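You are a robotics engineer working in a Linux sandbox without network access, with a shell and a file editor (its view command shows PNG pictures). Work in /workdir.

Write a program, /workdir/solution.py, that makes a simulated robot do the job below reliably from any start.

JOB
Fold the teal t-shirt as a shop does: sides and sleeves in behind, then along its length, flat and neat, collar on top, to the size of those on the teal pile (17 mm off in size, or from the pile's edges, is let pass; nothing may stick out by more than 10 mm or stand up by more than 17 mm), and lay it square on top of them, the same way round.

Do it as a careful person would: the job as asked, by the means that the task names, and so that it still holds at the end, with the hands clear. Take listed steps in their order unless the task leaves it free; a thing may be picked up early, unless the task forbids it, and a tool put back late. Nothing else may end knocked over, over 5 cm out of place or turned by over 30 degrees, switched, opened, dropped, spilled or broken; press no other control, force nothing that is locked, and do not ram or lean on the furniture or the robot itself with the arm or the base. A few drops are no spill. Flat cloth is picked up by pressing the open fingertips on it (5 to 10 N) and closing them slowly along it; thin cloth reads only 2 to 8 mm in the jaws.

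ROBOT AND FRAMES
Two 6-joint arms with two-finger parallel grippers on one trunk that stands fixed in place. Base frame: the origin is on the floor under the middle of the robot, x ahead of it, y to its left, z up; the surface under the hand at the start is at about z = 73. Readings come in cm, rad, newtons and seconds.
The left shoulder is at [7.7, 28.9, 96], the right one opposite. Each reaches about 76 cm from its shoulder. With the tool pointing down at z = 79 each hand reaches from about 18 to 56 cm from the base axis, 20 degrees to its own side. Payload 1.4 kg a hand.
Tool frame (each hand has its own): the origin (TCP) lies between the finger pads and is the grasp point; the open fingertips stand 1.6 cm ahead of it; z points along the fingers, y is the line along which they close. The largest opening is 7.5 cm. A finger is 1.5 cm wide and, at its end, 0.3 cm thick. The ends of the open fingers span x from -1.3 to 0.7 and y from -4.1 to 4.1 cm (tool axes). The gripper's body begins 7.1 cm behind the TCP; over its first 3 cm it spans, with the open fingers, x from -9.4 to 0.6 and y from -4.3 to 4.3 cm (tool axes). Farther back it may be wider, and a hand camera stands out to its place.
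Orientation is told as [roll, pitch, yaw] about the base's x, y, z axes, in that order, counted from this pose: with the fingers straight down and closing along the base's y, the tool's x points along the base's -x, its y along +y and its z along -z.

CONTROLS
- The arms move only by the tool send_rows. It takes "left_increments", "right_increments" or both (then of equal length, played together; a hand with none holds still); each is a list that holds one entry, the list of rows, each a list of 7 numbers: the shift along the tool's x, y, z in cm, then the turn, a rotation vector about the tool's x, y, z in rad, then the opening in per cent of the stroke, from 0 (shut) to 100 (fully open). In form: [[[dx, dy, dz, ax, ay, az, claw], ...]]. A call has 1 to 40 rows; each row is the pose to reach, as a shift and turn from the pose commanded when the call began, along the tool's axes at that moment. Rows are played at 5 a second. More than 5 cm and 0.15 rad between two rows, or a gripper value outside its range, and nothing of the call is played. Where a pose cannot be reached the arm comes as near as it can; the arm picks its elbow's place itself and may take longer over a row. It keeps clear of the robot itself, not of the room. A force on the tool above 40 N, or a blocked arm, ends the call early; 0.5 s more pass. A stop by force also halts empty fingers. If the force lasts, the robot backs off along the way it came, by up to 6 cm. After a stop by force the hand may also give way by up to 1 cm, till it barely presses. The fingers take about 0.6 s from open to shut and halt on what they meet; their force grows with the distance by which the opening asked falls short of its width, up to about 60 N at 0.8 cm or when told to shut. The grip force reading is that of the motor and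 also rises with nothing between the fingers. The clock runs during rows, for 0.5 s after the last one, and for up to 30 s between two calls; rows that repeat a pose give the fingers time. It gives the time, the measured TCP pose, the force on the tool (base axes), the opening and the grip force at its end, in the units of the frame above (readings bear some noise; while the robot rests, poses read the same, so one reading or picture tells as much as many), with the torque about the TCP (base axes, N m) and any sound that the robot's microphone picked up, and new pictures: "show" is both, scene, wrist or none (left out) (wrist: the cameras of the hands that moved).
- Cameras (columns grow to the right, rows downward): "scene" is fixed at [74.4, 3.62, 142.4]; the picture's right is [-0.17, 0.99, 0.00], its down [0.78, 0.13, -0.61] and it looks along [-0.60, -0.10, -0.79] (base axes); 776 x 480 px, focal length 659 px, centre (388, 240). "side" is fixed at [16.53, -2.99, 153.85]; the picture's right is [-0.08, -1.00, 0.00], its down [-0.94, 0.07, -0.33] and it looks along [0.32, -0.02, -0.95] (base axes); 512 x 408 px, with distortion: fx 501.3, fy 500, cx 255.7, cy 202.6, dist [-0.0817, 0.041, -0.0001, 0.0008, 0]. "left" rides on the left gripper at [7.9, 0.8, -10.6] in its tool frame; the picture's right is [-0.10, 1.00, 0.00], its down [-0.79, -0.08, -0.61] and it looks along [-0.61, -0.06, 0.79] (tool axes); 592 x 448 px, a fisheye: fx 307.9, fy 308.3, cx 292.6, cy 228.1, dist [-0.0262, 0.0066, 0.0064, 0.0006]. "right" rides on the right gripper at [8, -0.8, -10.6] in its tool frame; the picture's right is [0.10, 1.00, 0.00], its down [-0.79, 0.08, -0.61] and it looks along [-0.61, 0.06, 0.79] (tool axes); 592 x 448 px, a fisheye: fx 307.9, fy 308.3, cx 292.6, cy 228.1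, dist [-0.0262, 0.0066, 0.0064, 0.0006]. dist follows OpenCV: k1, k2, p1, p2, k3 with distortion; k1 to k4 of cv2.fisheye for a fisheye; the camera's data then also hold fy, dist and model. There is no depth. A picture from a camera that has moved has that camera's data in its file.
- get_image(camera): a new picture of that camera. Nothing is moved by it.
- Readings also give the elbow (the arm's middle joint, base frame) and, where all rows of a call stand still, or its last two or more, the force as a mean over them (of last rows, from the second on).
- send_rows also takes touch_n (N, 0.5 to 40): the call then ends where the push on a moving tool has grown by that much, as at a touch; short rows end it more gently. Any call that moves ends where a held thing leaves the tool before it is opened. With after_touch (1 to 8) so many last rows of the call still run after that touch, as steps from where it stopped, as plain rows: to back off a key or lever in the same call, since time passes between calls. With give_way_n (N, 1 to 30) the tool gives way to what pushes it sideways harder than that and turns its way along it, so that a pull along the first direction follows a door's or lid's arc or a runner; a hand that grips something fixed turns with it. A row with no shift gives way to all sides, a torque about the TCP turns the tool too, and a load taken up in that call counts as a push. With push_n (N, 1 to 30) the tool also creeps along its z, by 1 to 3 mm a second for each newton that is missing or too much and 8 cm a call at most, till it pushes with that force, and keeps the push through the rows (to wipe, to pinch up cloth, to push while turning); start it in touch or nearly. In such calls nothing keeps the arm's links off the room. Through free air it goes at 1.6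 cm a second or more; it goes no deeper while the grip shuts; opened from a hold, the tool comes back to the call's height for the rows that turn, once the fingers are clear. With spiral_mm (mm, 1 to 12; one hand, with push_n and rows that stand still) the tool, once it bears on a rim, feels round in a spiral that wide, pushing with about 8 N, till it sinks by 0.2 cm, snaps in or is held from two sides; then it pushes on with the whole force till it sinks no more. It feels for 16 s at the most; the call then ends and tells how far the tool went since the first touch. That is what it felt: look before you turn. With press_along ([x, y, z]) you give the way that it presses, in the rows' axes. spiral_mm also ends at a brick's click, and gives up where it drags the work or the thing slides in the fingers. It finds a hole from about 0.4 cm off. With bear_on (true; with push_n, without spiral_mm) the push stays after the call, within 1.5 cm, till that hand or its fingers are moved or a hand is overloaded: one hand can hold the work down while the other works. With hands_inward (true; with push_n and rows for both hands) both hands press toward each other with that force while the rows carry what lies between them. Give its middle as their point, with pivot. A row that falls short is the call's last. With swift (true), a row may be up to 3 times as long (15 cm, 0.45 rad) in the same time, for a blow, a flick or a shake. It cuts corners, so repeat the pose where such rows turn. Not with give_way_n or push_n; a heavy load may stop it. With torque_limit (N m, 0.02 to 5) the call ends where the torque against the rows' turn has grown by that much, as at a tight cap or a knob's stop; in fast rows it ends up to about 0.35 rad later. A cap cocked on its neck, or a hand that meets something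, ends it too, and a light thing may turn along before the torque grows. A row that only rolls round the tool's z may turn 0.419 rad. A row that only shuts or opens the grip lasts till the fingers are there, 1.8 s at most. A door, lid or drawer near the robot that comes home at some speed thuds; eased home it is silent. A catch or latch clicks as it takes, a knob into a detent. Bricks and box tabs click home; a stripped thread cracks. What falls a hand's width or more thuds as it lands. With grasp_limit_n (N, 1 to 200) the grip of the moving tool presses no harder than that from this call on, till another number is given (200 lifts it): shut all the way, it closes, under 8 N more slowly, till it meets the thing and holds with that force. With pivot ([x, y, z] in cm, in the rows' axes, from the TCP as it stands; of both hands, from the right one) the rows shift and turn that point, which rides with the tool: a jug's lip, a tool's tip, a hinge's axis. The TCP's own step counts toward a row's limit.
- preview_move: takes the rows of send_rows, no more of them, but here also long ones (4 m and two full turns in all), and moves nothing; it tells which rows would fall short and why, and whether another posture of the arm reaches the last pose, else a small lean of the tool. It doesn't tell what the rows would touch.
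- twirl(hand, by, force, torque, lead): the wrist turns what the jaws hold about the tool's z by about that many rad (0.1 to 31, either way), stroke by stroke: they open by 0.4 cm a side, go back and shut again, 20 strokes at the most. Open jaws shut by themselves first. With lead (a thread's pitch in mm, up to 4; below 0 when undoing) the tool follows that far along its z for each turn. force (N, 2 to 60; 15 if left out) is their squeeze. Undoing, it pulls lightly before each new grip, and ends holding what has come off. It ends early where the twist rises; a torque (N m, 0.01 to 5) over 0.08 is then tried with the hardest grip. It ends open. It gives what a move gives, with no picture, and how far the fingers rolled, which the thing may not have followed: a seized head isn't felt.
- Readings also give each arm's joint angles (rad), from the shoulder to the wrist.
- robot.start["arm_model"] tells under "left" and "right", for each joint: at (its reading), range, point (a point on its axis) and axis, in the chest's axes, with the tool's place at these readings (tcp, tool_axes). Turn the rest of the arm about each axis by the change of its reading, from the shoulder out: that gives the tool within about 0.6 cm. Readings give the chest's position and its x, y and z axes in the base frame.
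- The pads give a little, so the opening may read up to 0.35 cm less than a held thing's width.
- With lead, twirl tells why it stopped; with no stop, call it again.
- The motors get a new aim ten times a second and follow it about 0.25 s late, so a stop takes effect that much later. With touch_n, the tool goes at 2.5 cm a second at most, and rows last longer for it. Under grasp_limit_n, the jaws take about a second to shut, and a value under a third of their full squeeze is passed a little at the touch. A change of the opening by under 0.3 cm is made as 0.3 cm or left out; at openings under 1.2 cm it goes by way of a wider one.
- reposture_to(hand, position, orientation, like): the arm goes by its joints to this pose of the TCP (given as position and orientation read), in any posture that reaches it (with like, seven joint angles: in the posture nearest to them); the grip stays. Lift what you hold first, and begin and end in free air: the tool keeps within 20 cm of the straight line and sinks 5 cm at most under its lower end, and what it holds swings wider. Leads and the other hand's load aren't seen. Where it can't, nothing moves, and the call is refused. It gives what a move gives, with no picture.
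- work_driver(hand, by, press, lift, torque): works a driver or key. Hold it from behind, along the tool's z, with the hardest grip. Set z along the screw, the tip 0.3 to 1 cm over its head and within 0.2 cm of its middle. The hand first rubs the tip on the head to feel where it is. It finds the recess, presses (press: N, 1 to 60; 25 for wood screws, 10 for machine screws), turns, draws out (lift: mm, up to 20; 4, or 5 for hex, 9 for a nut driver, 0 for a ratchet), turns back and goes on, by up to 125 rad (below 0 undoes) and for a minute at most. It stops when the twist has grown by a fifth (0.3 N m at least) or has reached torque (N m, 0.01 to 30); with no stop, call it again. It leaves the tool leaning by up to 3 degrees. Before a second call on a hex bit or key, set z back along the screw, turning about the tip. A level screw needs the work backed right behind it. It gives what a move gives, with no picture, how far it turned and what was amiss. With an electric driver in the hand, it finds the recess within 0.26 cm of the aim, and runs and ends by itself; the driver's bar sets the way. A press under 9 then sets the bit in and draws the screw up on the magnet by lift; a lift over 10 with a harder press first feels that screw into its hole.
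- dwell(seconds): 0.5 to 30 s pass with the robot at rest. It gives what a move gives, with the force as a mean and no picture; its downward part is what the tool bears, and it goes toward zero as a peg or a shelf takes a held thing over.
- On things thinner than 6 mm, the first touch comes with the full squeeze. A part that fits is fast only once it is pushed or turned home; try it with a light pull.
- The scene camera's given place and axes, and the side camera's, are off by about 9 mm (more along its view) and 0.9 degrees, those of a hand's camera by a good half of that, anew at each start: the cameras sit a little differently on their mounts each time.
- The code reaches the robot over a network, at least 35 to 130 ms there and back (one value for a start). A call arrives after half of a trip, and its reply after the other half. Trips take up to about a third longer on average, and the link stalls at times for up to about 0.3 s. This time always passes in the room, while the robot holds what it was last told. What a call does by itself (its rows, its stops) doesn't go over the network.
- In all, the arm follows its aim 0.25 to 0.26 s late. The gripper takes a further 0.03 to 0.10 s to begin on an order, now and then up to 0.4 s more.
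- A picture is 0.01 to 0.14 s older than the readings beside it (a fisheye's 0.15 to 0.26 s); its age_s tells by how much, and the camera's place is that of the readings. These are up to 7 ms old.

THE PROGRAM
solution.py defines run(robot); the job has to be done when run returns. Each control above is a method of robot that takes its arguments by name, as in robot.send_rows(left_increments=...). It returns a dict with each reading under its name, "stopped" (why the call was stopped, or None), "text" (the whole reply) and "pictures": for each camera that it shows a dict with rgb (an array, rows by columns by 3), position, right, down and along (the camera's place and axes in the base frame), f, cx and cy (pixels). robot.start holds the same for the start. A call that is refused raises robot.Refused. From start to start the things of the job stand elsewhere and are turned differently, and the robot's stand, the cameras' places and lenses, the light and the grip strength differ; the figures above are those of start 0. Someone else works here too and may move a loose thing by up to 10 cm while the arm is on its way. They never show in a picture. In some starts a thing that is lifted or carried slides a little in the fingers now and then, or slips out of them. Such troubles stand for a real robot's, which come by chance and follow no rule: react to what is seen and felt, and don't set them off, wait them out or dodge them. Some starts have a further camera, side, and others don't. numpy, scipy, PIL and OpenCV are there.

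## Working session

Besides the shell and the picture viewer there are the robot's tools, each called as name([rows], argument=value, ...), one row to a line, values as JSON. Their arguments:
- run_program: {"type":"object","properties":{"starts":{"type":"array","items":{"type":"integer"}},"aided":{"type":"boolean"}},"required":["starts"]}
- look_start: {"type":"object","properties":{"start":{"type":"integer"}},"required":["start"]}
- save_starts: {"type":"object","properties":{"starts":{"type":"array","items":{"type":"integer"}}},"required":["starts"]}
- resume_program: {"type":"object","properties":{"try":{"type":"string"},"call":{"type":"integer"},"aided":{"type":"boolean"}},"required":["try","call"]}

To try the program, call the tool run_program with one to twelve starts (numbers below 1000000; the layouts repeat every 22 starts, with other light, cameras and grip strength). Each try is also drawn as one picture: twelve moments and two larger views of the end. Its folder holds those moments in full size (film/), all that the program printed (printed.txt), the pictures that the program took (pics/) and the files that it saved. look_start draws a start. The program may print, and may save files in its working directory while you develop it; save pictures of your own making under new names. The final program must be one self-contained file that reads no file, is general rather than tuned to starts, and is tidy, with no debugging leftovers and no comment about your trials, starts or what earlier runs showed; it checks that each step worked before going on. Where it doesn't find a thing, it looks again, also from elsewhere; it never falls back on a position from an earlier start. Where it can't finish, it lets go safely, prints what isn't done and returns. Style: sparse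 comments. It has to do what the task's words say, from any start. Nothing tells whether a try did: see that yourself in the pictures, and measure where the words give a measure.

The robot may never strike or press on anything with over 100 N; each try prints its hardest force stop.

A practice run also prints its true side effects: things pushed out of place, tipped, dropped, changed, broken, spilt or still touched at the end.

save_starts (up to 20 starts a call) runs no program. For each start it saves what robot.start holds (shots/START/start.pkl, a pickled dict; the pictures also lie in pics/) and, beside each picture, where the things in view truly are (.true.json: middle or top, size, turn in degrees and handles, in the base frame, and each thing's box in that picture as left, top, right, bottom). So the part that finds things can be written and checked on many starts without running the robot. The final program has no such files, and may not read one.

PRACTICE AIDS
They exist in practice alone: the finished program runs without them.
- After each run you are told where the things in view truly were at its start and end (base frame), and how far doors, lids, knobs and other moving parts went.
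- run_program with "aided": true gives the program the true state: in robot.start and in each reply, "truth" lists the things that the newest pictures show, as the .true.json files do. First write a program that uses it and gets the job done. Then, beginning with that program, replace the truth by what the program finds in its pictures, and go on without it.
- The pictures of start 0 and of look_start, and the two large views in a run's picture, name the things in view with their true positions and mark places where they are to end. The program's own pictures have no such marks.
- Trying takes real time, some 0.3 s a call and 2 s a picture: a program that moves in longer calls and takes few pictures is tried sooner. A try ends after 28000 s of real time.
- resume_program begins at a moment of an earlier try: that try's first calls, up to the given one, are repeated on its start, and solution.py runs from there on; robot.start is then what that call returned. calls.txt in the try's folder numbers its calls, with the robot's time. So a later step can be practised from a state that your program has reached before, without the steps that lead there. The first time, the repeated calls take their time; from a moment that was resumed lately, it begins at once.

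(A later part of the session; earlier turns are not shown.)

```bash
cd /workdir; cat src/a_head.py; cat src/c_job.py
```

```text
"""Fold the teal t-shirt as a shop does and lay it on the teal pile. Lengths in cm, forces in N."""
import re
from collections import namedtuple

import cv2
import numpy as np
from scipy.interpolate import PchipInterpolator
from scipy.ndimage import binary_dilation, map_coordinates
from scipy.optimize import least_squares, nnls

rad = np.radians
HANDS = ('left', 'right')
SIGN = {'left': 1, 'right': -1}
OTHER = {'left': 'right', 'right': 'left'}
UP = np.array([0., 0., 1.])
TABLE = 73.0

DOWN = np.diag([-1., 1., -1.])
TIP = np.array([0.35, 0., 1.6])
STROKE = 7.5
HELD = 0.12
JOINTS = [0, 1, 3, 4, 5, 6]
FRICTION = rad([0.4, 1.5, 1.0, 1.15, 0.6, 0.9])
SAG = rad([0., -0.25, 0., 0., 0., 0.])
STIFFNESS = np.array([8000., 8000., 8000., 1000., 1000., 1000.])

# The shirt's own axes: u from the middle of the hem to the collar, v to the left.
NECK, MIDDLE, GYRATION = 43.4, 21.5, 15.5
HALF_WIDTH, HALF_LENGTH, PILE_HEIGHT = 9.45, 11.45, 4.2
CREASE, CENTRE, PACKET_HEIGHT = 22.1, 33.55, 3.
# Half outlines; each corner is u, v, how far each of these may be off, and the radius of the edge.
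COLLAR = [(43.65, 6.9, .2, .2, .25), (45., 5.3, .2, .2, .25), (43.75, 2.8, .2, .2, .25), (NECK, 0., .2, .2, .25)]
OPEN = [(0., 0., .25, .1, .25), (0., 8.3, .25, .1, .25), (0., 16.65, .25, .5, .25), (8.8, 16.65, .1, .4, .25),
        (17.6, 16.65, .1, .3, .25), (26.4, 16.62, .2, .2, .25), (24.55, 20.3, .4, .4, .25),
        (34.15, 26.1, .4, .4, .25), (37.6, 20.3, .3, .2, .25), (40., 15.9, .2, .2, .25),
        (41.1, 13.4, .2, .2, .25)] + COLLAR
SHOULDER = [(32., HALF_WIDTH, .1, 1., .9), (42.5, HALF_WIDTH, .6, 1., .6)] + COLLAR
TUCKED = [(0., 0., .4, .1, .3), (0., HALF_WIDTH, .7, 1., .7), (10.5, HALF_WIDTH, .1, 1., .9),
          (21., HALF_WIDTH, .1, 1., .9)] + SHOULDER
DOUBLED = [(CREASE, 0., 1.5, .1, 1.8), (CREASE, HALF_WIDTH, 1.5, 1., 1.5)] + SHOULDER
STAGES = {'flat': (OPEN, OPEN), 'half': (TUCKED, OPEN), 'strip': (TUCKED, TUCKED), 'packet': (DOUBLED, DOUBLED)}
# The print on a folded shirt, from the middle of that shirt.
DOTS = np.array([(u, v) for u in (-0.9, -4.3, -7.8) for v in (5.3, 1.85, -1.6, -5.15)])
DOT_DEPTHS = np.tile([0.35, 0.8, 0.85, 0.55], 3)
DOT_RADIUS = 1.4


class Setback(Exception):
    """A step did not work; the hands have to come clear and look again."""


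class Impasse(Exception):
    """The job cannot be finished."""


def mat(v):
    return cv2.Rodrigues(np.asarray(v, float))[0]


def vec(R):
    return cv2.Rodrigues(np.ascontiguousarray(R))[0].ravel()


def unit(v):
    return np.asarray(v, float) / np.linalg.norm(v)


def level(v):
    return unit(np.asarray(v) * [1, 1, 0])


def blend(A, B, k):
    return A @ mat(vec(A.T @ B) * np.clip(k, 0, 1))


def tool(yaw=0., lean=(0., 0.)):
    """Fingers down, turned by yaw, with the wrist tipped toward the level vector lean (rad)."""
    return mat([-lean[1], lean[0], 0]) @ mat(yaw * UP) @ DOWN


def clearance(R, gap):
    """How far the lowest corner of the fingertips lies under the point between them."""
    return -min((R @ [x, y, 0])[2] for x in (-0.5, 1.0) for y in (-gap / 2 - 0.1, gap / 2 + 0.1))


def curve(way, count):
    """Even steps along a smooth curve; the first two columns of way measure its length."""
    way = np.array(way, float)
    s = np.r_[0, np.cumsum(np.linalg.norm(np.diff(way[:, :2], axis=0), axis=1))]
    return PchipInterpolator(s, way)(np.linspace(0, s[-1], count + 1)[1:])


class Frame:
    """Level axes u and v; calling it gives a point in the base frame."""

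    def __init__(self, origin, yaw):
        self.o, self.yaw = np.array(origin, float), yaw
        self.u = np.array([np.cos(yaw), np.sin(yaw), 0.])
        self.v = np.cross(UP, self.u)

    def __call__(self, u, v, z=0.):
        return self.o + np.multiply.outer(u, self.u) + np.multiply.outer(v, self.v) + np.multiply.outer(z, UP)

    def local(self, points):
        return (points - self.o) @ np.c_[self.u, self.v]

    def at(self, u, v, z=0., turn=0.):
        return Frame(self(u, v, z), self.yaw + turn)

    def tool(self, ahead=0., left=0., turn=0.):
        return tool(self.yaw + rad(turn), rad(ahead) * self.u + rad(left) * self.v)

    def rolled(self, ahead, left):
        return mat(-rad(left) * self.u) @ self.tool(ahead)

    def slid(self, twist):
        yaw = self.yaw + twist[2] / GYRATION
        middle = self(MIDDLE, 0) + mat((self.yaw + yaw) / 2 * UP) @ [twist[0], twist[1], 0]
        return Frame(Frame(middle, yaw)(-MIDDLE, 0), yaw)

    def twist_to(self, other):
        shift = (other(MIDDLE, 0) - self(MIDDLE, 0)) @ mat((self.yaw + other.yaw) / 2 * UP)
        return np.r_[shift[:2], GYRATION * (other.yaw - self.yaw)]


Step = namedtuple('Step', 'tip R gap push', defaults=(None, None, None, 0.))


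class Arm:
    """An arm's kinematics and camera, with what is known of the errors of its readings."""

    def __init__(self, hand, start):
        model, chest = start['arm_model'][hand], np.array(start['chest position'])
        self.at = np.array(model['at'])[JOINTS]
        self.low, self.high = np.array(model['range'])[JOINTS].T
        self.points = np.array(model['point'])[JOINTS] + chest
        self.axes = np.array([unit(a) for a in np.array(model['axis'])[JOINTS]])
        self.R0 = mat(vec(np.array(model['tool_axes']).T @ DOWN)) @ DOWN
        self.tip0 = np.array(model['tcp']) + chest + self.R0 @ TIP
        self.q, self.aim, self.gap = self.at.copy(), self.at.copy(), start[hand + '_width']
        self.shift, self.twist = np.zeros(3), np.zeros(6)
        self.lag, self.load = np.zeros(6), np.zeros(6)
        self.goal = Step(*self.pose(), self.gap)
        picture = start['pictures'][hand]
        self.lens = self.R0.T @ (picture['position'] - self.tip0)
        self.lens_axes = self.R0.T @ np.c_[picture['right'], picture['down'], picture['along']]
        self.align_camera(picture)

    def chain(self, q):
        R, t, points, axes = np.eye(3), np.zeros(3), [], []
        for point, axis, angle in zip(self.points, self.axes, q - self.at):
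            points.append(R @ point + t)
            axes.append(R @ axis)
            turn = mat(axis * angle)
            t, R = t + R @ (point - turn @ point), R @ turn
        return R @ self.tip0 + t, R @ self.R0, np.array(points), np.array(axes)

    def pose(self):
        return self.chain(self.q)[0] + self.shift, self.chain(self.q + self.twist)[1]

    def solve(self, tip, R, q):
        """The joint angles nearest to a pose, and what is left of the error."""
        low, high = self.low + 0.04, self.high - 0.04
        low[2] = 0.4
        for _ in range(60):
            now, _, points, axes = self.chain(q)
            J = np.vstack([np.cross(axes, now - points).T, 3 * axes.T])
            error = np.r_[tip - now - self.shift, 3 * vec(R @ self.chain(q + self.twist)[1].T)]
            step = J.T @ np.linalg.solve(J @ J.T + 0.3 * np.eye(6), error)
            stuck = ((q <= low) & (step < 0)) | ((q >= high) & (step > 0))
            if stuck.any():
                J = J * ~stuck
                step = J.T @ np.linalg.solve(J @ J.T + 0.3 * np.eye(6), error)
            if np.abs(step).max() < 1e-4:
                break
            q = np.clip(q + step * min(1, 0.3 / np.abs(step).max()), low, high)
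        return q, np.linalg.norm(error)

    def outward(self, tip):
        return level(tip - self.points[0])

    def reaches(self, tip, R, spare):
        return self.solve(tip + spare * self.outward(tip), R, self.at)[1] < 0.01

    def least(self, tip, posture, least=0, most=45, spare=1.5):
        """The first angle from least to most for whose posture the arm reaches tip."""
        return next((t for t in range(least, most, 3) if self.reaches(tip, posture(t), spare)), most)

    def leaning(self, tip, posture, *limits, **spare):
        return posture(self.least(tip, posture, *limits, **spare))

    def align_camera(self, picture):
        """Correct the camera's place on the hand by where it sees the open fingertips."""
        tips = np.array([[0.35, y, 0] for y in (-self.gap / 2 - 0.17, self.gap / 2 + 0.17)])

        def expected(d):
            return pixels(picture, (tips - self.lens - d[:3]) @ mat(d[3:]) @ self.lens_axes)

        seen = [fingertip(picture['rgb'], near, side) for near, side in zip(expected(np.zeros(6)), (1, -1))]
        if all(s is not None for s in seen):
            d = least_squares(lambda d: np.r_[(expected(d) - seen).ravel() / 0.7, d[:3] / 0.3, d[3:] / 0.005],
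                              np.zeros(6)).x
            self.lens, self.lens_axes = self.lens + d[:3], mat(d[3:]) @ self.lens_axes

    def adopt(self, view):
        """Take over the hand's pose as a fit has found it; the height stays as the joints read it."""
        tip = self.chain(view.q)[0]
        ray = view.R @ view.lens
        k = (tip[2] - view.tip[2]) * ray[2] / (ray[2] ** 2 + 25)
        twist = np.zeros(6)
        for _ in range(4):
            _, R, _, axes = self.chain(view.q + twist)
            twist[3:] += np.linalg.solve(axes[3:].T, vec(view.R @ R.T))
        self.errors = (view.tip + k * ray - tip) * [1, 1, 0], twist, view.lens * (1 - k)

    @property
    def errors(self):
        return self.shift, self.twist, self.lens

    @errors.setter
    def errors(self, errors):
        self.shift, self.twist, self.lens = errors
        self.goal = Step(*self.pose(), self.goal.gap)

    def line(self, way, stride=3., turn=0.11):
        """Even steps from the present goal through the steps of way, whose empty fields stay as they are."""
        last, path = self.goal, []
        for step in way:
            step = Step(*(old if new is None else new for old, new in zip(last, step)))
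            move, spin = step.tip - last.tip, vec(last.R.T @ step.R)
            count = int(max(1, np.ceil(max(np.linalg.norm(move) / stride, np.linalg.norm(spin) / turn,
                                           abs(step.gap - last.gap) / 1.875, (step.push - last.push) / 1.8))))
            path += [Step(last.tip + k * move, last.R @ mat(k * spin), last.gap + k * (step.gap - last.gap),
                          last.push + k * (step.push - last.push)) for k in np.arange(1, count + 1) / count]
            last = step
        return path

    def rows(self, path):
        """Rows for send_rows that lead the soft joints by their friction, their sag and the push asked for."""
        tip0, R0 = self.chain(self.aim)[:2]
        if self.goal.push > 0:
            q = self.solve(self.goal.tip, self.goal.R, self.q)[0]
        else:
            q = self.q
            self.lag = np.clip(self.aim - q - SAG - self.load, -1.3 * FRICTION, 1.3 * FRICTION)
        rows = []
        for step in path:
            before, q = q, self.solve(step.tip, step.R, q)[0]
            way = np.sign(q - before)
            lag = way * np.maximum(FRICTION, self.lag * way)
            self.lag = self.lag + (lag - self.lag) * (1 - np.exp(-np.abs(q - before) / rad(0.25)))
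            tip, _, points, axes = self.chain(q)
            self.load = -step.push * np.cross(axes, tip - points)[:, 2] / STIFFNESS
            self.aim = np.clip(q + SAG + self.lag + self.load, self.low + 0.01, self.high - 0.01)
            tip, R = self.chain(self.aim)[:2]
            opening = np.clip(100 * step.gap / STROKE, 0, 100)
            rows.append(np.r_[R0.T @ (tip - R @ TIP - tip0 + R0 @ TIP), vec(R0.T @ R), opening])
        self.goal = path[-1]
        return np.array(rows)

    def halt(self):
        self.aim, self.load = self.q.copy(), np.zeros(6)
        self.goal = Step(*self.pose(), self.goal.gap)


def is_swift(rows):
    rows = np.vstack([np.zeros(7), rows])
    return any(np.linalg.norm(b[:3] - a[:3]) > 4.95 or np.linalg.norm(vec(mat(a[3:6]).T @ mat(b[3:6]))) > 0.148
               for a, b in zip(rows, rows[1:]))


class Hands:
    def __init__(self, robot):
        self.robot = robot
        self.arms = {h: Arm(h, robot.start) for h in HANDS}

    def __getitem__(self, hand):
        return self.arms[hand]

    def send(self, paths, options):
        rows = {h: self[h].rows(path) for h, path in paths.items()}
        if any(is_swift(r) for r in rows.values()):
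            options = dict(options, swift=True)
        reply = self.robot.send_rows(**{h + '_increments': [r.tolist()] for h, r in rows.items()}, **options)
        for h, arm in self.arms.items():
            arm.q, arm.gap = np.array(reply[h + '_joint angles'])[JOINTS], reply[h + '_width']
        return reply

    def play(self, paths, look=False, holding=(), **options):
        """Play the hands' paths together; with look, return what their cameras see at the end."""
        count = max(map(len, paths.values()))
        paths = {h: path + path[-1:] * (count - len(path)) for h, path in paths.items()}
        done = 0
        while done < count:
            if look and count - done <= 40:
                options['show'] = 'wrist'
            reply = self.send({h: path[done:done + 40] for h, path in paths.items()}, options)
            stop = reply['stopped'] or ('out of reach' in reply['text'] and 'a pose was out of reach')
            if stop:
                for h in paths:
                    self[h].halt()
                if 'left the tool' not in stop:
                    raise Setback(stop)
            if any(self[h].gap < HELD for h in holding):
                raise Setback('the cloth is not in the fingers')
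            row = re.search(r'row (\d+)', stop) if stop else None
            done += 40 if not stop else max(1, int(row.group(1)) - 1) if row else 1
        if look:
            return [View(reply['pictures'][h], self[h]) for h in paths]

    def go(self, ways, stride=3., turn=0.11, rest=0, **options):
        paths = {h: self[h].line(way, stride, turn) for h, way in ways.items()}
        return self.play({h: path + path[-1:] * rest for h, path in paths.items()}, **options)


WORK = Frame((27.4, 0, TABLE), 0.)
SLACK = 0.7
NEAREST, SHOULDER_REACH = 28.6, 61.
SLEEVE_WIDTH, HEM_WIDTH = 9.15, 8.55
OVERVIEW, BESIDE = (-6, 0, 20), 26.5
GRIP = 8
DETOUR = np.array([(41., -10., TABLE), (50., -3., TABLE)])
TUNE = dict(balance=9.4, high=7., gap=7., rise=0.5, pin=6, lead=2.2, chunks=[])


class Job:
    def __init__(self, robot):
        self.hands = Hands(robot)
        self.home_errors = None
        self.views = []
        self.pile = None
        self.drags = 0

    def go_home(self):
        ways = {}
        for h in HANDS:
            arm = self.hands[h]
            if self.home_errors:
                arm.errors = self.home_errors[h]
            tip = arm.goal.tip
            ways[h] = [Step(tip + 4 * UP - 3 * arm.outward(tip))] * int(tip[2] < TABLE + 15)
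            ways[h].append(Step(np.array([35, SIGN[h] * 22, TABLE + 26]), tool(0, (-rad(4), 0)), 0.))
        return self.hands.go(ways, 4.5, 0.14, rest=2, look=True, grasp_limit_n=200)

    def find_pile(self):
        arm = self.hands['left']
        for x, y in ((30, 42), (40, 32), (30, 54), (44, 52), (26, 32)):
            tip = np.array([x, y, TABLE + 26])
< truncated lines 349-458 >
...{h: (jaws(h), -g * S.v, R[h]) for h in HANDS}, gap, 7)
        paths = {}
        for h, (u, v) in nominal.items():
            width = SLEEVE_WIDTH if h == own else HEM_WIDTH
            if shirt.stage == 'half':
                width += np.clip(0.8 * (width - shirt.edge(u + 4, 1)), -0.5, 1. if h == own else 0.3)
            begin = g * S.local(self.hands[h].goal.tip)[1]
            end = 2 * width - (g * v + 0.7 - gap) + (2.1 if h == own else 1.3)
            radius = (begin - end) / 2
            if h == own:
                R1 = self.hands[h].leaning(S(u, g * end, 2), lambda t: S.tool(
                    -min(t, 36), g * max(0, t - 36) + g * min(t, 36) * 0.3, -g * 12), 0, 66, 2.5)
                height, land, turned = 0.55 * radius, 1.8 if shirt.stage == 'flat' else 2.3, 2.6
            else:
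                R1, height, land, turned = S.tool(0, -g * 45), 2.5, 1.8, 1.3
            paths[h] = [Step(S(u, g * (end + radius * (1 + np.cos(a))),
                               higher[h] + 1.3 + (land - 1.3) * a / np.pi + height * np.sin(a)),
                             blend(R[h], R1, a / turned), 0.) for a in np.pi * np.arange(1, 17) / 16]
        self.hands.play(paths, holding=HANDS)
        self.hands.go({h: [Step(gap=1.6), Step(), Step(path[-1].tip - 2.5 * g * S.v + 0.8 * UP),
                           Step(path[-1].tip - 3 * g * S.v + 3 * UP - 2 * (h == own) * S.u)]
                       for h, path in paths.items()}, 1.5)

    def slide(self, A, B, via=(), turn=0., push=5, depth=0.6):
        """The left hand presses its open fingers on the cloth at the frame A and takes it to B.

        Cloth that slides turns without wrinkling, so the turn is spread over the way.
        """
        arm, gap = self.hands['left'], 7.4
        way = [A.o, *via, B.o]
        way[-1] = B.o + SLACK * unit(B.o - way[-2])
        length = np.linalg.norm(np.diff(way, axis=0), axis=1).sum()
        points = [A.o, *curve(way, int(length / 1.3) + 2)]
        frames = [Frame(point, A.yaw + min(1, k) * (B.yaw - A.yaw) + rad(turn))
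                  for point, k in zip(points, np.linspace(0, 1.15, len(points)))]

        def posture(F, lean):
            return F.tool(-lean * F.u @ arm.outward(F.o))

        needed = {i: arm.least(frames[i].o, lambda t: posture(frames[i], t), 0, 36, 2)
                  for i in range(len(frames) - 1, -1, -3)}
        postures = [posture(F, max(lean - 1.5 * abs(i - j) for j, lean in needed.items()))
                    for i, F in enumerate(frames)]
        path = [Step(F(0, 0, depth + clearance(R, gap)), R, gap, push) for F, R in zip(frames, postures)]
        tip, R = path[0][:2]
        self.hands.go({'left': [Step(tip + 10 * UP, R, gap), Step(tip + 4 * UP)],
                       'right': [Step(np.array([30, -36, TABLE + 22]))]}, 4)
        self.hands.play({'left': arm.line([Step(tip), path[0]], 0.8) + path[1:] + path[-1:]})
        self.hands.go({'left': [Step(arm.goal.tip + 6 * UP)]}, 2)

    def draw_near(self, shirt):
        """Pull the strip toward the robot till its shoulders are in easy reach."""
        S = shirt.axis(0, 42)
        way = S(42.5, 0)[0] - SHOULDER_REACH
        A = S.at(NEAREST + way - S.o[0], 0)
        aside = np.clip(S(42.5, 0)[1] - A.o[1], -way / 2, way / 2)
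        self.slide(A, Frame(A.o + [-way, aside, 0], A.yaw - aside / 30), push=4, depth=0.3)

    def fold_length(self, shirt):
        """Lift the shoulders, draw the strip away from the robot and lay the collar down beyond the hem."""
        gap, first, last, top = 4.6, 45, 130, 16.5
        S = shirt.axis(0, 42)

        def across(h, turn):
            return np.sin(rad(turn)) * S.u + SIGN[h] * np.cos(rad(turn)) * S.v

        def posture(h, turn, lean, tilt, back=0.):
            tipped = mat(-rad(back) * S.v) @ mat(rad(tilt) * np.cross(UP, across(h, turn)))
            return tipped @ S.tool(0, 0, -SIGN[h] * turn) @ mat([0, -rad(lean), 0])

        def jaws(h):
            corner = np.array([42.5, SIGN[h] * HALF_WIDTH])
            return shirt.frame(*corner + shirt.near(*corner)) - (gap / 2 - 0.8) * across(h, first)

        lean = {h: self.hands[h].least(jaws(h), lambda t: posture(h, first, t, 5), 33, 36) for h in HANDS}
        R = {h: posture(h, first, lean[h], 5) for h in HANDS}
        above = {h: jaws(h) - 2 * self.hands[h].outward(jaws(h)) + 6.5 * UP for h in HANDS}
        self.aim(shirt, self.hands.go({h: [Step(above[h] - 4 * S.u + 4 * UP, R[h], gap), Step(above[h])]
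                                       for h in HANDS}, 4, rest=2, look=True))
        self.hands.go({h: [Step(jaws(h) + 3.5 * UP)] for h in HANDS})
        self.pinch({h: (jaws(h), -across(h, first), R[h]) for h in HANDS}, gap, 7, 0.2)

        S = shirt.axis(0, 42)
        grips = {h: S.local(self.hands[h].goal.tip) for h in HANDS}
        begin, uneven = (grips['left'][0] + grips['right'][0]) / 2, (grips['left'][0] - grips['right'][0]) / 2
        hem = 32.5 - S.o[0]
        end, crease, far = hem - 2, hem + 19.5, hem + 35.8

        def path(h, uneven):
            """The hand that holds more cloth keeps that much ahead along the strip, so that it hangs straight."""
            v, ahead = grips[h][1], SIGN[h] * uneven
            wide = v + 0.6 * SIGN[h]
            keys = [(begin, 1.8, v, 0, first, lean[h], 5, 0), ((begin + far) / 2, 6, v, 35, first + 15, 32, 0, 24),
                    (far, 11, wide, 55, 80, 35, 0, 44), (far - 2.5, top - 1, wide, 70, 90, 32, 0, 44),
                    (crease, top, wide, 90, 90, 30, 0, 12),
                    ((crease + end) / 2 - 1, 11.7, wide, 130, (90 + last) / 2, 30, 0, 3),
                    (end, 2.4, wide, 180, last, 34, 0, 8)]
            return [Step(S(u + ahead * np.cos(rad(slope)), v, z + ahead * np.sin(rad(slope))), posture(h, *angles), 0.)
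                    for u, z, v, slope, *angles in curve(keys, 28)]

        views = self.hands.play({h: path(h, uneven)[:16] + path(h, uneven)[15:16] for h in HANDS},
                                look=True, holding=HANDS)
        shirt.frame = Frame(shirt.frame.o + (hem - shirt.end(S, 0)) * S.u, shirt.frame.yaw)
        shirt.used = (shirt.mix @ shirt.nominal)[:, 0] < 15
        shirt.fit(views, (40, 25, 12, 6, 3), (0.3, 1.2))
        off = np.zeros(3)
        if min(view.agreement for view in views) > 0.5:
            lower = shirt.axis(0, 15)
            off = np.clip(lower(shirt.end(lower, 0), 0) - S(hem, 0), -3.5, 3.5)
        self.hands.play({h: [step._replace(tip=step.tip + min(1, i / 6) * off)
                             for i, step in enumerate(path(h, uneven - 0.2 * off @ S.v)[16:], 1)] for h in HANDS},
                        holding=HANDS)
        ends = {h: self.hands[h].goal.tip - 4 * across(h, last) for h in HANDS}
        self.hands.go({h: [Step(gap=1.8), Step(), Step(ends[h] + 0.3 * UP),
                           Step(ends[h] + SIGN[h] * S.v + 1.5 * S.u + 4 * UP)] for h in HANDS}, 1.2)

    def hover(self, P, spots):
        """What the left hand sees when it points at spots of a frame, each from its distance."""
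        arm, views = self.hands['left'], []
        for u, v, distance in spots:
            for lean in range(-12, 60, 3):
                R = P.tool(-lean)
                tip = P(u, v) - distance * R[:, 2]
                if arm.reaches(tip, R, 1.5):
                    break
            views += self.hands.go({'left': [Step(tip, R, 0.)]}, 4, 0.14, rest=2, look=True, grasp_limit_n=200)
        return views

    def survey(self):
        """Measure the pile, and the left hand's errors over it."""
        arm = self.hands['left']
        views = self.hover(self.pile, (OVERVIEW, (-5, -8, 13), (-3, 5, 5)))
        frame = find_print(views[0], self.pile, 13, 45)
        dots = frame and Print(frame).fit(views, (12, 8, 4, 2), (0.3, 2.))
        if not dots or min(view.agreement for view in views) < 0.3:
            raise Setback('the pile is not where it was')
        arm.adopt(views[0])
        self.overview_errors = arm.errors
        arm.adopt(views[-1])
        self.pile, self.pile_errors = dots.frame, arm.errors
        self.hands.go({'left': [Step(arm.goal.tip + 10 * UP)]}, 4)

    def look_beside(self):
        """The folded shirt at the pile's right; also notes where its print lies on it."""
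        arm = self.hands['left']
        arm.errors = self.pile_errors
        views = self.hover(self.pile.at(0, -BESIDE, -PILE_HEIGHT), (OVERVIEW, (-4, 7.5, 8)))
        packet = find_shirt(views, self.pile, ['packet'])
        if not packet:
            raise Setback('the folded shirt is not beside the pile')
        packet.fit(views, (30, 15, 8, 4, 3), (0.3, 1.))
        arm.adopt(views[-1])
        middle = packet.middle()
        top = self.top(views[0], middle)
        self.print_offset = (*top.local(middle.o), 0., middle.yaw - top.yaw) if top else (0., 0., 0., 0.)
        return packet

    def top(self, view, base):
        """The frame of the print on a folded shirt that lies near the frame base."""
        frame = find_print(view, base.at(0, 0, PACKET_HEIGHT), 6, 30)
        return frame and Print(frame, 0.2).fit([view], (8, 4, 2), (0.01, 0.03)).frame

    def bring_beside(self, packet):
        """Turn the folded shirt the pile's way round and slide it to the pile's right."""
        B = self.pile.at(0, -BESIDE, -PILE_HEIGHT)
        for _ in range(3):
            A = packet.middle()
            A = Frame(A.o, B.yaw + (A.yaw - B.yaw + 1.5 * np.pi) % (2 * np.pi) - 1.5 * np.pi)
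            if np.linalg.norm(A.o - B.o) < 2.5 and abs(A.yaw - B.yaw) < rad(7):
                break
            via, turn = (DETOUR, 35) if abs(A.yaw - B.yaw) > 1 else ([B(-2, -6)], 0)
            self.slide(A, B, via, turn, 4.5)
            packet = self.look_beside()
        return packet

    def scoop(self, edge):
        """One finger pins the folded shirt while the other heaps its left side up against it; then they lift."""
        arm, gap, pin = self.hands['left'], TUNE['gap'], TUNE['pin']
        lean = arm.least(edge(0, -2), lambda t: edge.rolled(-t, 35), 0, 36)

        def step(opening, z=0.1, push=0.):
            tilt = np.arcsin(TUNE['rise'] / max(opening, 2.))
            R = edge.rolled(-lean, np.degrees(tilt))
            return Step(edge(0, 1 - gap + opening / 2 * np.cos(tilt), clearance(R, opening) + z), R, opening, push)

        self.hands.go({'left': [step(gap, 8), step(gap, 4)]}, 4)
        self.hands.go({'left': [step(gap, 1.2), step(gap), step(gap, push=pin)]}, 0.6, grasp_limit_n=GRIP)
        path = [step(opening, push=pin) for opening in np.linspace(gap, 1.6, 12)[1:]]
        self.hands.play({'left': path + path[-1:] + [step(1.2, push=pin)._replace(gap=0.)] * 4}, grasp_limit_n=GRIP)
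        tip = arm.goal.tip
        view, = self.hands.go({'left': [Step(tip + UP), Step(tip + 4.5 * UP, edge.rolled(-lean, 35))]}, 1., rest=1,
                              holding=['left'], look=True)
        return lifted_whole(view, edge)

    def let_go(self, side):
        """Open the left hand and draw it off to one side, so that the heaped edge rolls out flat."""
        tip = self.hands['left'].goal.tip + 6 * side
        self.hands.go({'left': [Step(gap=2.5), Step(), Step(tip + 2.5 * UP), Step(tip - 3 * side + 9 * UP)]}, 1.5)

    def take(self, packet):
        """Take the folded shirt's left side where it balances; returns that place, from the shirt's middle."""
        for _ in range(3):
            S = packet.middle()
            u = packet.end(S, 0) + TUNE['balance']
            half = (packet.edge(CENTRE + u, 1) + packet.edge(CENTRE + u, -1)) / 2
            if self.scoop(S.at(u, half)):
                return u, half + 1 - TUNE['gap']
            self.hands.go({'left': [Step(S(u, half + 2 - TUNE['gap'], 2.2))]}, 1.)
            self.let_go(S.v)
            packet = self.bring_beside(self.look_beside())
        raise Impasse('the fingers do not get hold of both halves of the folded shirt')

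    def tow(self, u, v):
        """Draw the folded shirt up onto the pile."""
        arm, P, high = self.hands['left'], self.pile, TUNE['high']
        arm.errors = self.pile_errors
        (u0, v0), R0, v1 = P.local(arm.goal.tip), arm.goal.R, v + TUNE['lead'] - 1
        way = curve([(v0, arm.goal.tip[2] - P.o[2], 0, u0), (-17, 4.3, 0.5, (u0 + 2 * u) / 3), (-7, high - 1.5, 0.8, u),
                     (v1 - 3.5, high, 1, u), (v1 - 1.2, high - 2.5, 1, u), (v1, 1.8, 1, u)], 27)
        end = P(u, v1 + 6, 4)
        R1 = next((R for R in (P.rolled(ahead, left) for left in range(40, -31, -4) for ahead in (-10, -20, 0, 10, 20))
                   if (end + R @ arm.lens)[0] > 21 and arm.reaches(end, R, 1) and arm.reaches(P(u, v1 - 3, high), R, 2)), R0)
        path = [Step(P(u, v, z), blend(R0, R1, k), 0.) for v, z, k, u in way]
        done = 0
        for n in TUNE['chunks']:
            self.hands.play({'left': path[done:n], 'right': [self.hands['right'].goal]}, holding=['left'], look=True)
            done = n
        if path[done:]:
            self.hands.play({'left': path[done:]}, holding=['left'])
        self.let_go(P.v)

    def placed(self):
        """The frame at the middle of the shirt on the pile, told by its print."""
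        self.hands['left'].errors = self.overview_errors
        view, = self.hover(self.pile, [OVERVIEW])
        top = self.top(view, self.pile)
        if not top:
            raise Impasse('the shirt does not lie flat on the pile')
        self.hands['left'].errors = self.pile_errors
        return top.at(*self.print_offset).at(0, 0, -PACKET_HEIGHT)

    def recover(self):
        self.hands.go({h: [Step(gap=2.5), Step(), Step(self.hands[h].goal.tip + 4 * UP)] for h in HANDS}, 1.5)

    def step(self):
        shirt = self.find_shirt()
        if shirt.stage == 'flat':
            off = shirt.frame.o - WORK.o
            if self.drags < 5 and (not -1.1 < off[0] < 2 or abs(off[1]) > 2 or abs(shirt.frame.yaw) > rad(3)):
                self.drags += 1
                self.drag(shirt)
            else:
                self.fold_side(shirt, 'left')
        elif shirt.stage == 'half':
            self.fold_side(shirt, 'right')
        elif shirt.stage == 'strip' and shirt.frame(42.5, 0)[0] > SHOULDER_REACH + 1.8:
            self.draw_near(shirt)
        elif shirt.stage == 'strip':
            self.fold_length(shirt)
        else:
            self.survey()
            self.tow(*self.take(self.bring_beside(shirt)))
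            return True

    def do(self):
        self.find_pile()
        setbacks = 0
        for _ in range(14):
            try:
                if self.step():
                    return
            except Setback as setback:
                setbacks += 1
                self.recover()
                if setbacks > 3:
                    raise Impasse(setback)
        raise Impasse('the shirt does not take the folds')


def run(robot):
    job = Job(robot)
    try:
        job.do()
    except (Impasse, Setback, robot.Refused) as trouble:
        print('Not done:', trouble)
```

```bash
cd /workdir; sed -n 28,148p src/c_job.py
```

```text
        return self.hands.go(ways, 4.5, 0.14, rest=2, look=True, grasp_limit_n=200)

    def find_pile(self):
        arm = self.hands['left']
        for x, y in ((30, 42), (40, 32), (30, 54), (44, 52), (26, 32)):
            tip = np.array([x, y, TABLE + 26])
            R = arm.leaning(tip, lambda t: tool(0, -rad(t) * arm.outward(tip)), 3)
            view, = self.hands.go({'left': [Step(tip, R, 0.)]}, 4.5, rest=2, look=True)
            frame = find_print(view, Frame((45, 45, TABLE + PILE_HEIGHT), 0.), 40, 60)
            if frame:
                Print(frame).fit([view], (8, 4, 2))
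                self.pile = frame
                return
        raise Impasse('the teal pile was not found')

    def find_shirt(self):
        for _ in range(2):
            self.views = self.go_home()
            shirt = find_shirt(self.views, self.pile)
            if shirt:
                first = self.home_errors is None
                shirt.fit(self.views, (40, 30, 15, 8, 4, 3), (0.4, 3.) if first else (0.2, 0.7))
                if first:
                    for view in self.views:
                        view.arm.adopt(view)
                        view.moved = np.zeros(6)
                    self.home_errors = {h: self.hands[h].errors for h in HANDS}
                shirt.misfit = misfit(shirt, self.views, self.pile)
                return shirt
        raise Impasse('the shirt was not found')

    def aim(self, shirt, views):
        """Refine the outline and the hands' poses by close views."""
        shirt.fit(self.views + views, (30, 15, 8, 4, 3), (0.3, 1.2))
        if min(view.agreement for view in views) < 0.5:
            raise Setback('the shirt is not where it was')
        for view in views:
            view.arm.adopt(view)

    def drag(self, shirt):
        """Pull the flat shirt toward the work place by whichever edge leads."""
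        S = shirt.frame
        low = {v: max(5, (28.2 - S(0, v)[0]) / S.u[0]) for v in (-13.5, 13.5)}
        edges = {'collar': (0, (35, 17), (35, -17), (5, 5)), 'hem': (180, (3, 12), (3, -12), (10, 10)),
                 'right': (-90, (low[-13.5], -13.5), (30, -19), (35, 12)),
                 'left': (90, (30, 19), (low[13.5], 13.5), (12, 35))}
        pulls = {name: np.array([[np.cos(a), np.sin(a), ((u - MIDDLE) * np.sin(a) - v * np.cos(a)) / GYRATION]
                                 for u, v in spots for a in rad([way - 40, way + 40])]).T
                 for name, (way, *spots, _) in edges.items()}
        plans = []
        for names in [(n,) for n in edges] + [(a, b) for a in ('collar', 'hem', 'right') for b in ('right', 'left')
                                              if a != b]:
            A = np.hstack([pulls[n] for n in names])
            x, left_over = nnls(np.vstack([A, np.full(A.shape[1], 0.06)]), np.r_[S.twist_to(WORK), 0])
            twist = A[:, :4] @ x[:4]
            if np.linalg.norm(twist) > 0.5:
                plans.append((left_over + 0.7 * len(names), names[0], twist))
        _, name, twist = min(plans, key=lambda plan: plan[0])
        twist = twist + SLACK * unit(twist)
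        T, spots, rolls = S.slid(twist), dict(zip(HANDS, edges[name][1:3])), dict(zip(HANDS, edges[name][3]))
        count = int(max(np.linalg.norm(S(*spot) - T(*spot)) for spot in spots.values()) / 1.3) + 2
        above, slide = {}, {}
        for h, spot in spots.items():
            arm = self.hands[h]
            R0, R1 = (arm.leaning(p, lambda t: tool(0, [0, SIGN[h] * rad(rolls[h]), 0] - rad(t) * arm.outward(p)))
                      for p in (S(*spot), T(*spot)))
            z = clearance(R0, 0.6) + 0.2
            above[h] = [Step(np.array([32, SIGN[h] * 12, TABLE + 12]), R0, 0.6)] * (rolls[h] > 30)
            above[h] += [Step(S(*spot, 7), R0, 0.6), Step(S(*spot, z + 1.8))]
            slide[h] = [Step(S(*spot, z + dz), R0, 0.6) for dz in (1.2, 0.6, 0)]
            taut = 0.3 * unit(T(*spot) - T(*spots[OTHER[h]]))
            for k in np.arange(count + 1) / count:
                R = blend(R0, R1, k)
                slide[h].append(Step(S.slid(k * twist)(*spot, clearance(R, 0.6) + 0.2) + k * taut, R, 0.6, 3))
        self.hands.go(above, 4)
        self.hands.play(slide)

    def pinch(self, spots, gap, push, depth=0., drift=0.):
        """Press the open fingertips on the cloth, close them along it and lift a little.

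        spots gives for each hand the middle of the jaws, the direction into the cloth and the hand's posture.
        Returns how much higher than expected each hand has met the cloth.
        """
        def at(h, opening, inward, z=0.):
            middle, into, R = spots[h]
            return middle + inward * gap / 2 * into + (clearance(R, opening) + depth + z) * UP

        self.hands.go({h: [Step(at(h, gap, 0, 1.2), spots[h][2]), Step(at(h, gap, 0)), Step(push=push)]
                       for h in spots}, 0.6, grasp_limit_n=GRIP)
        higher = {h: max(0., self.hands[h].pose()[0][2] - self.hands[h].goal.tip[2]) for h in spots}
        ks = np.linspace(0, 1, int(gap / 0.5) + 1)[1:]
        self.hands.play({h: [Step(at(h, gap * (1 - k), drift * k, higher[h] / 2), spots[h][2], gap * (1 - k), push)
                             for k in ks] for h in spots}, grasp_limit_n=GRIP)
        self.hands.go({h: [Step(at(h, 0, max(drift, 0.6), 0.6 + higher[h])), Step(at(h, 0, 1, 1.2 + higher[h]))]
                       for h in spots}, 1.5, holding=spots)
        return higher

    def fold_side(self, shirt, own):
        """One hand takes the cuff, the other the corner of the hem, and both lay the side over the back."""
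        other, g, gap = OTHER[own], SIGN[own], 4.5
        nominal = {own: np.array([32.3, g * 24.7]), other: np.array([3., g * 16.65])}

        def jaws(h):
            return shirt.frame(*nominal[h] + shirt.near(*nominal[h]) + [0, g * (0.7 - gap / 2)])

        S = shirt.frame
        R = {own: self.hands[own].leaning(jaws(own), lambda t: S.tool(-t, g), 18),
             other: self.hands[other].leaning(jaws(other), lambda t: S.tool(0, g, -8 * g) @ mat([0, -rad(t), 0]),
                                              0, 15, 1)}
        self.aim(shirt, self.hands.go({
            own: [Step(jaws(own) + 6 * UP, R[own], gap), Step(jaws(own) + 2.7 * UP)],
            other: [Step(S(5, -g * 6, 14), S.tool(0, -g * 20), gap),
                    Step(jaws(other) - 3 * g * S.v + 5 * UP, S.tool(0, -g * 15)),
                    Step(jaws(other) + 2.7 * UP, R[other])]}, 4, rest=2, look=True))
        S = shirt.frame
        higher = self.pinch({h: (jaws(h), -g * S.v, R[h]) for h in HANDS}, gap, 7)
        paths = {}
        for h, (u, v) in nominal.items():
            width = SLEEVE_WIDTH if h == own else HEM_WIDTH
            if shirt.stage == 'half':
                width += np.clip(0.8 * (width - shirt.edge(u + 4, 1)), -0.5, 1. if h == own else 0.3)
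```

```bash
cd /workdir; cat src/b_vision.py
```

```text
def pixels(picture, points):
    """Where points given in a fisheye camera's own axes lie in its picture."""
    x, y, z = np.moveaxis(points, -1, 0)
    r = np.hypot(x, y) + 1e-9
    angle = np.minimum(np.arctan2(r, z), 1.5)
    scale = angle * np.polyval(np.r_[picture['dist'][3::-1], 1], angle ** 2) / r
    return np.stack([picture['cx'] + picture['f'] * x * scale, picture['cy'] + picture['fy'] * y * scale], -1)


def peak(score):
    """Column, row and height of the highest inner point of an array, between the cells."""
    row, col = np.add(np.unravel_index(score[1:-1, 1:-1].argmax(), np.subtract(score.shape, 2)), 1)

    def between(a, b, c):
        return np.clip((a - c) / (2 * (a - 2 * b + c) - 1e-9), -1, 1)

    return (col + between(*score[row, col - 1:col + 2]), row + between(*score[row - 1:row + 2, col]),
            score[row, col])


def fingertip(rgb, near, side, reach=26):
    corners = np.array([(-2, 1.5), (0, 0), (2.5, 0.5), (6.5, 16), (8, 50), (-33, 50), (-26, 38)])
    wedge = np.zeros((256, 240), np.uint8)
    cv2.fillPoly(wedge, [((corners * [side, 1] + [30.5, 14.5]) * 4 - 0.5).round().astype(np.int32)], 255)
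    wedge = cv2.resize(wedge, (60, 64), interpolation=cv2.INTER_AREA).astype(np.float32)
    wedge = cv2.GaussianBlur(wedge, (0, 0), 0.8)[4:44, 8:52]
    x, y = near.round().astype(int)
    dark = -np.log(rgb[y - 10 - reach:y + 30 + reach, x - 22 - reach:x + 22 + reach, 1].astype(np.float32) + 8)
    col, row, score = peak(cv2.matchTemplate(dark, wedge, cv2.TM_CCOEFF_NORMED))
    return np.array([x + col - reach, y + row - reach]) if score > 0.7 else None


class View:
    """A hand camera's picture, sorted by colour, with the pose of the hand that took it."""

    def __init__(self, picture, arm):
        self.picture, self.arm, self.q = picture, arm, arm.q.copy()
        self.tip, self.R = arm.pose()
        self.lens, self.moved, self.agreement = arm.lens, np.zeros(6), 0.
        red, green, blue = np.moveaxis(cv2.GaussianBlur(picture['rgb'].astype(np.float32), (0, 0), 0.8) + 3, -1, 0)
        tint, cool = np.log(green / red), np.log(blue / green)
        top = ground((20, 76), (-46, 66), TABLE, 0.7)
        t, c, g = (self.on(image, top) for image in (tint, cool, green))
        top = (t - c > 0.1) & (c < -0.06) & (c > -0.45) & (t > -0.2) & (t < 0.25) & (g > 35)
        t, c, g = (np.median(x[top]) for x in (t, c, g)) if top.any() else (0.05, -0.2, 120)
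        self.tint, cool, self.red = tint - t, cool - c, np.log(red)
        self.teal = (self.tint > 0.19) & (cool > 0.03) & (green > 18)
        self.table = (np.abs(self.tint) < 0.1) & (np.abs(cool) < 0.085) & (green > 22)
        self.lit = self.table & (green > 0.4 * g)
        self.print = (self.tint < 0.19) & (cool > 0.06) & (red > 0.4 * g)

    @property
    def eye(self):
        return self.tip + self.R @ self.lens

    def project(self, points):
        return pixels(self.picture, (points - self.eye) @ self.R @ self.arm.lens_axes)

    def sample(self, image, at, order=1):
        return map_coordinates(image.astype(np.float32), [at[..., 1], at[..., 0]], order=order, cval=0)

    def on(self, image, points):
        return self.sample(image, self.project(points))

    def move(self, step):
        self.tip, self.R, self.moved = self.tip + step[:3], mat(step[3:]) @ self.R, self.moved + step


class Shape:
    """Corners in a frame, each free to give a little, and the points between them that a camera can see."""

    def __init__(self, frame, nominal, give, mix):
        self.frame, self.nominal, self.give, self.mix = frame, nominal, give, mix
        self.offset = np.zeros_like(nominal)

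    @property
    def corners(self):
        return self.nominal + self.offset

    def move(self, step):
        self.frame = Frame(self.frame.o + [step[0], step[1], 0], self.frame.yaw + step[2])
        self.offset = self.offset + step[3:].reshape(2, -1).T

    def fit(self, views, reaches, doubt=(0.4, 1.5)):
        """Adjust the shape and the hands' poses (in doubt by so many cm and degrees) to what the views show."""
        size = 3 + self.offset.size
        spread = np.r_[10., 10., 0.3, self.give.T.ravel(), np.tile(np.repeat([doubt[0], rad(doubt[1])], 3), len(views))]
        for reach in reaches:
            matches = [self.match(view, reach) for view in views]
            for _ in range(3):
                normal = np.diag(spread ** -2.)
                pull = np.concatenate([np.zeros(3), self.offset.T.ravel()] + [v.moved for v in views]) / spread ** 2
                for i, (view, (index, seen, across)) in enumerate(zip(views, matches)):
                    points = self.points(view)[index]
                    miss, *nudged = (((view.project(points + d) - seen) * across).sum(1)
                                     for d in np.vstack([np.zeros(3), 0.01 * np.eye(3)]))
                    slope = (np.stack(nudged, 1) - miss[:, None]) / 0.01
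                    J = np.zeros((len(index), len(spread)))
                    J[:, :size] = np.c_[slope[:, :2], np.cross(points - self.frame.o, slope)[:, 2],
                                        (slope @ self.frame.u)[:, None] * self.mix[index],
                                        (slope @ self.frame.v)[:, None] * self.mix[index]]
                    J[:, size + 6 * i:size + 6 * i + 6] = -np.c_[slope, np.cross(points - view.tip, slope)]
                    weight = 1 / ((reach / 6 + 0.3) ** 2 + 0.06 ** 2 * (slope ** 2).sum(1) + miss ** 2)
                    normal += J.T @ (weight[:, None] * J)
                    pull += J.T @ (weight * miss)
                step = -np.linalg.solve(normal, pull)
                self.move(step[:size])
                for view, part in zip(views, step[size:].reshape(-1, 6)):
                    view.move(part)
        for view in views:
            view.agreement = self.agreement(view)
        return self


class Outline(Shape):
    """The shirt's outline at one of the STAGES."""

    def __init__(self, stage, frame):
        left, right = STAGES[stage]
        table = np.array(left + [(u, -v, *rest) for u, v, *rest in right[-2:0:-1]])
        self.stage, count, mix, self.side = stage, len(table), [], []
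        for i in range(count):
            parts = max(1, round(np.linalg.norm(table[(i + 1) % count, :2] - table[i, :2])))
            for k in (np.arange(parts) + 0.5) / parts:
                mix.append((1 - k) * np.eye(count)[i] + k * np.eye(count)[(i + 1) % count])
                self.side.append(i)
        super().__init__(frame, table[:, :2], table[:, 2:4], np.array(mix))
        self.radius = (self.mix @ table[:, 4])[:, None]
        self.used = np.ones(len(mix), bool)

    def normals(self):
        along = (np.roll(self.corners, -1, 0) - self.corners)[self.side]
        along /= np.linalg.norm(along, axis=1)[:, None]
        return np.outer(along[:, 0], self.frame.v) - np.outer(along[:, 1], self.frame.u)

    def points(self, view):
        """Where the lines of sight graze the rounded edge."""
        out = self.normals()
        core = self.frame(*(self.mix @ self.corners).T) + self.radius * (UP - out)
        across, down = ((core - view.eye) * out).sum(1)[:, None], (core - view.eye)[:, 2:]
        return core + self.radius * (across * UP - down * out) / np.hypot(across, down)

    def across(self, view):
        points, out = self.points(view), self.normals()
        at = view.project(points)
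        along = view.project(points + 0.1 * np.cross(out, UP)) - at
        across = np.c_[along[:, 1], -along[:, 0]] / (np.linalg.norm(along, axis=1)[:, None] + 1e-9)
        return at, across * np.sign(((view.project(points + 0.1 * out) - at) * across).sum(1))[:, None]

    def match(self, view, reach):
        """The nearest steps from teal to table, across the outline."""
        at, across = self.across(view)
        s = np.arange(-reach - 4., reach + 5.)
        line = at[:, None] + s[None, :, None] * across[:, None]
        tint, teal, table = view.sample(view.tint, line), *(view.sample(m, line, 0) > 0 for m in (view.teal, view.table))
        edge = teal[:, 1:-7] & teal[:, 2:-6] & teal[:, 4:-4] & ~teal[:, 5:-3] & table[:, 7:-1] & table[:, 8:]
        index = np.flatnonzero(edge.any(1) & self.used)
        k = np.where(edge[index], np.abs(s[4:-4]), np.inf).argmin(1) + 4
        near = tint[index[:, None], k[:, None] + np.arange(-3, 5)]
        inside, outside = near[:, :2].mean(1)[:, None], near[:, 6:].mean(1)[:, None]
        offset = s[k] - 1.5 + np.clip((near[:, 2:6] - outside) / (inside - outside + 1e-6), 0, 1).sum(1)
        return index, at[index] + offset[:, None] * across[index], across[index]

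    def agreement(self, view):
        """The share of the outline in sight that lies on an edge."""
        at, across = self.across(view)
        clear = self.used.copy()
        for s in (-12, -6, 6, 12):
            clear &= view.sample(view.teal | view.lit, at + s * across, 0) > 0
        return clear[self.match(view, 6)[0]].sum() / (clear.sum() + 3)

    def edge(self, u, sign):
        """How far to one side the outline lies at u, below the sleeves."""
        corners = self.corners[(self.nominal[:, 1] * sign > 9) & (self.nominal[:, 1] * sign < 17)]
        corners = corners[corners[:, 0].argsort()]
        return sign * np.interp(u, *corners.T)

    def axis(self, near, far):
        """The frame midway between the sides, from u = near to far."""
        u = np.linspace(near, far, 7)
        slope, v = np.polyfit(u, (self.edge(u, 1) - self.edge(u, -1)) / 2, 1)
        return Frame(self.frame(0, v), self.frame.yaw + np.arctan(slope))

    def middle(self):
        """The frame at the middle of the folded shirt."""
        axis = self.axis(CREASE, 42)
        return axis.at((self.end(axis, 0) + axis.local(self.neck())[0] + CENTRE + HALF_LENGTH - NECK) / 2, 0)

    def end(self, frame, v):
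        """Where the near end lies along a frame, at v."""
        corners = frame.local(self.frame(*self.corners[self.nominal[:, 0] == self.nominal[0, 0]].T))
        corners = corners[corners[:, 1].argsort()]
        return np.interp(v, corners[:, 1], corners[:, 0])

    def neck(self):
        return self.frame(*self.offset[self.nominal[:, 0] >= NECK].mean(0) + [NECK, 0])

    def near(self, u, v):
        """How far the outline has given next to a point."""
        return (self.mix @ self.offset)[np.linalg.norm(self.mix @ self.nominal - [u, v], axis=1).argmin()]


class Print(Shape):
    """The dots on a folded shirt."""

    def __init__(self, frame, give=0.03):
        super().__init__(frame, DOTS, np.full(DOTS.shape, give), np.eye(len(DOTS)))

    def points(self, view):
        return self.frame(*self.corners.T, -DOT_DEPTHS)

    def match(self, view, reach, cell=0.1):
        half = round(1.25 * DOT_RADIUS / cell)
        r = np.hypot(*np.mgrid[-half:half + 1, -half:half + 1]) * cell
        disc = cv2.GaussianBlur((r < DOT_RADIUS).astype(np.float32), (0, 0), 1.5)
        span = half + round(min(1.6, 0.4 + reach / 10) / cell)
        v, u = np.meshgrid(*[np.arange(-span, span + 1) * cell] * 2)
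        index, seen = [], []
        for i, dot in enumerate(self.points(view)):
            patch = Frame(dot, self.frame.yaw)
            at = view.project(patch(u, v))
            col, row, score = peak(cv2.matchTemplate(view.sample(view.red, at), disc, cv2.TM_CCOEFF_NORMED))
            around = np.s_[round(row):round(row) + 2 * half + 1, round(col):round(col) + 2 * half + 1]
            if score > 0.7 and view.sample(view.teal | view.print, at[around]).mean() > 0.85:
                index += [i, i]
                seen += [view.project(patch((row + half - span) * cell, (col + half - span) * cell))] * 2
        return np.array(index, int), np.reshape(seen, (-1, 2)), np.tile(np.eye(2), (len(index) // 2, 1))

    def agreement(self, view):
        return len(self.match(view, 2)[0]) / DOTS.size


def polygon(corners, yaw, half, cell):
    """A mask with x down and y across whose middle cell is the origin of the corners."""
    mask = np.zeros((2 * half + 1, 2 * half + 1), np.uint8)
    at = Frame(np.zeros(3), yaw)(*np.transpose(corners))[:, 1::-1] / cell + half
    cv2.fillPoly(mask, [(at * 16).round().astype(np.int32)], 255, cv2.LINE_AA, 4)
    return mask.astype(np.float32) / 255


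def ground(xs, ys, z, cell):
    x, y = np.meshgrid(np.arange(*xs, cell), np.arange(*ys, cell), indexing='ij')
    return np.dstack([x, y, np.full(x.shape, z)])


def cloth_map(views, grid, pile):
    """1 where the views show teal and -1 where they show the table, and the print; the pile is left out."""
    teal, table, dots = (sum(v.on(getattr(v, name), grid) for v in views) for name in ('teal', 'lit', 'print'))
    apart = (np.abs(pile.local(grid)) > [HALF_LENGTH + 3, HALF_WIDTH + 3]).any(-1)
    return (teal - table) / np.maximum(teal + table, 1) * apart, dots / len(views) * apart


def box(near, far, half):
    return np.array([(near, half), (far, half), (far, -half), (near, -half)])


def search(grid, yaws, layers):
    """The best score and frame; layers(yaw) gives pairs of a map over the grid and a mask to lay on it."""
    found = []
    for yaw in yaws:
        score = sum(cv2.filter2D(image.astype(np.float32), -1, mask, borderType=cv2.BORDER_CONSTANT)
                    for image, mask in layers(yaw))
        at = np.unravel_index(score.argmax(), score.shape)
        found.append((score[at], Frame(grid[at], yaw)))
    return max(found, key=lambda pair: pair[0])


def find_shirt(views, pile, stages=STAGES):
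    """The stage and place that cover most teal and least table; the print tells a folded shirt's way round."""
    grid = ground((5, 95), (-55, 70), TABLE + 1, 1.)
    cloth, dots = cloth_map(views, grid, pile)
    best, shirt = 200, None
    for stage in stages:
        folded = stage == 'packet'
        middle = CENTRE if folded else MIDDLE
        corners = Outline(stage, None).nominal - [middle, 0]

        def layers(yaw):
            yield cloth, polygon(corners, yaw, 31, 1.)
            if folded:
                yield dots, polygon(box(-10, 1, 7), yaw, 15, 1.) - polygon(box(1, 12, 7), yaw, 15, 1.)

        score, frame = search(grid, rad(np.arange(-180, 180, 4) if folded else np.arange(-48, 49, 3)), layers)
        if score > best:
            best, shirt = score, Outline(stage, frame.at(-middle, 0, -1))
    return shirt


def misfit(shirt, views, pile):
    """The area of cloth outside the outline and of bare table inside it."""
    local = ground((-12, 58), (-35, 35), 0., 0.5)
    cloth, _ = cloth_map(views, shirt.frame(local[..., 0], local[..., 1], 0.5), pile)
    inside = polygon(shirt.corners - [23, 0], 0., 70, 0.5)[:-1, :-1] > 0.5
    outside, inside = (~binary_dilation(m, iterations=4) for m in (inside, ~inside))
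    return 0.25 * ((cloth[outside] > 0.9).sum() + (cloth[inside] < -0.9).sum())


def find_print(view, near, radius, turn):
    """The middle of a folded shirt's top, if its print is seen within radius and turn (degrees) of the frame near."""
    cell, span = 0.5, np.array([-1, 1]) * (radius + 12)
    grid = ground(near.o[0] + span, near.o[1] + span, near.o[2] - DOT_DEPTHS.mean(), cell)
    teal, table, dots = (view.on(m, grid) for m in (view.teal, view.table, view.print))
    ring = DOT_RADIUS * np.array([(np.cos(a), np.sin(a)) for a in np.arange(12) * np.pi / 6])

    def layers(yaw):
        spots = sum(polygon(dot + ring, yaw, 30, cell) for dot in DOTS)
        plain = polygon(box(1 - HALF_LENGTH, HALF_LENGTH - 1, HALF_WIDTH - 1), yaw, 30, cell) - spots
        return (dots - teal, spots / spots.sum()), (teal - table - dots, plain / plain.sum())

    score, frame = search(grid, near.yaw + rad(np.arange(-turn, turn + 1, 3)), layers)
    return frame.at(0, 0, DOT_DEPTHS.mean()) if score > 0.8 else None


def lifted_whole(view, edge):
    """Whether both halves of the folded shirt have left the table where its left edge was taken."""
    across = np.arange(2, -8, -0.25)
    near, far = (0.25 * np.r_[view.on(view.teal, edge(u, across, 0.3)) > 0.9, True].argmax() for u in (-7, 1))
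    return far - near > 1.5
```

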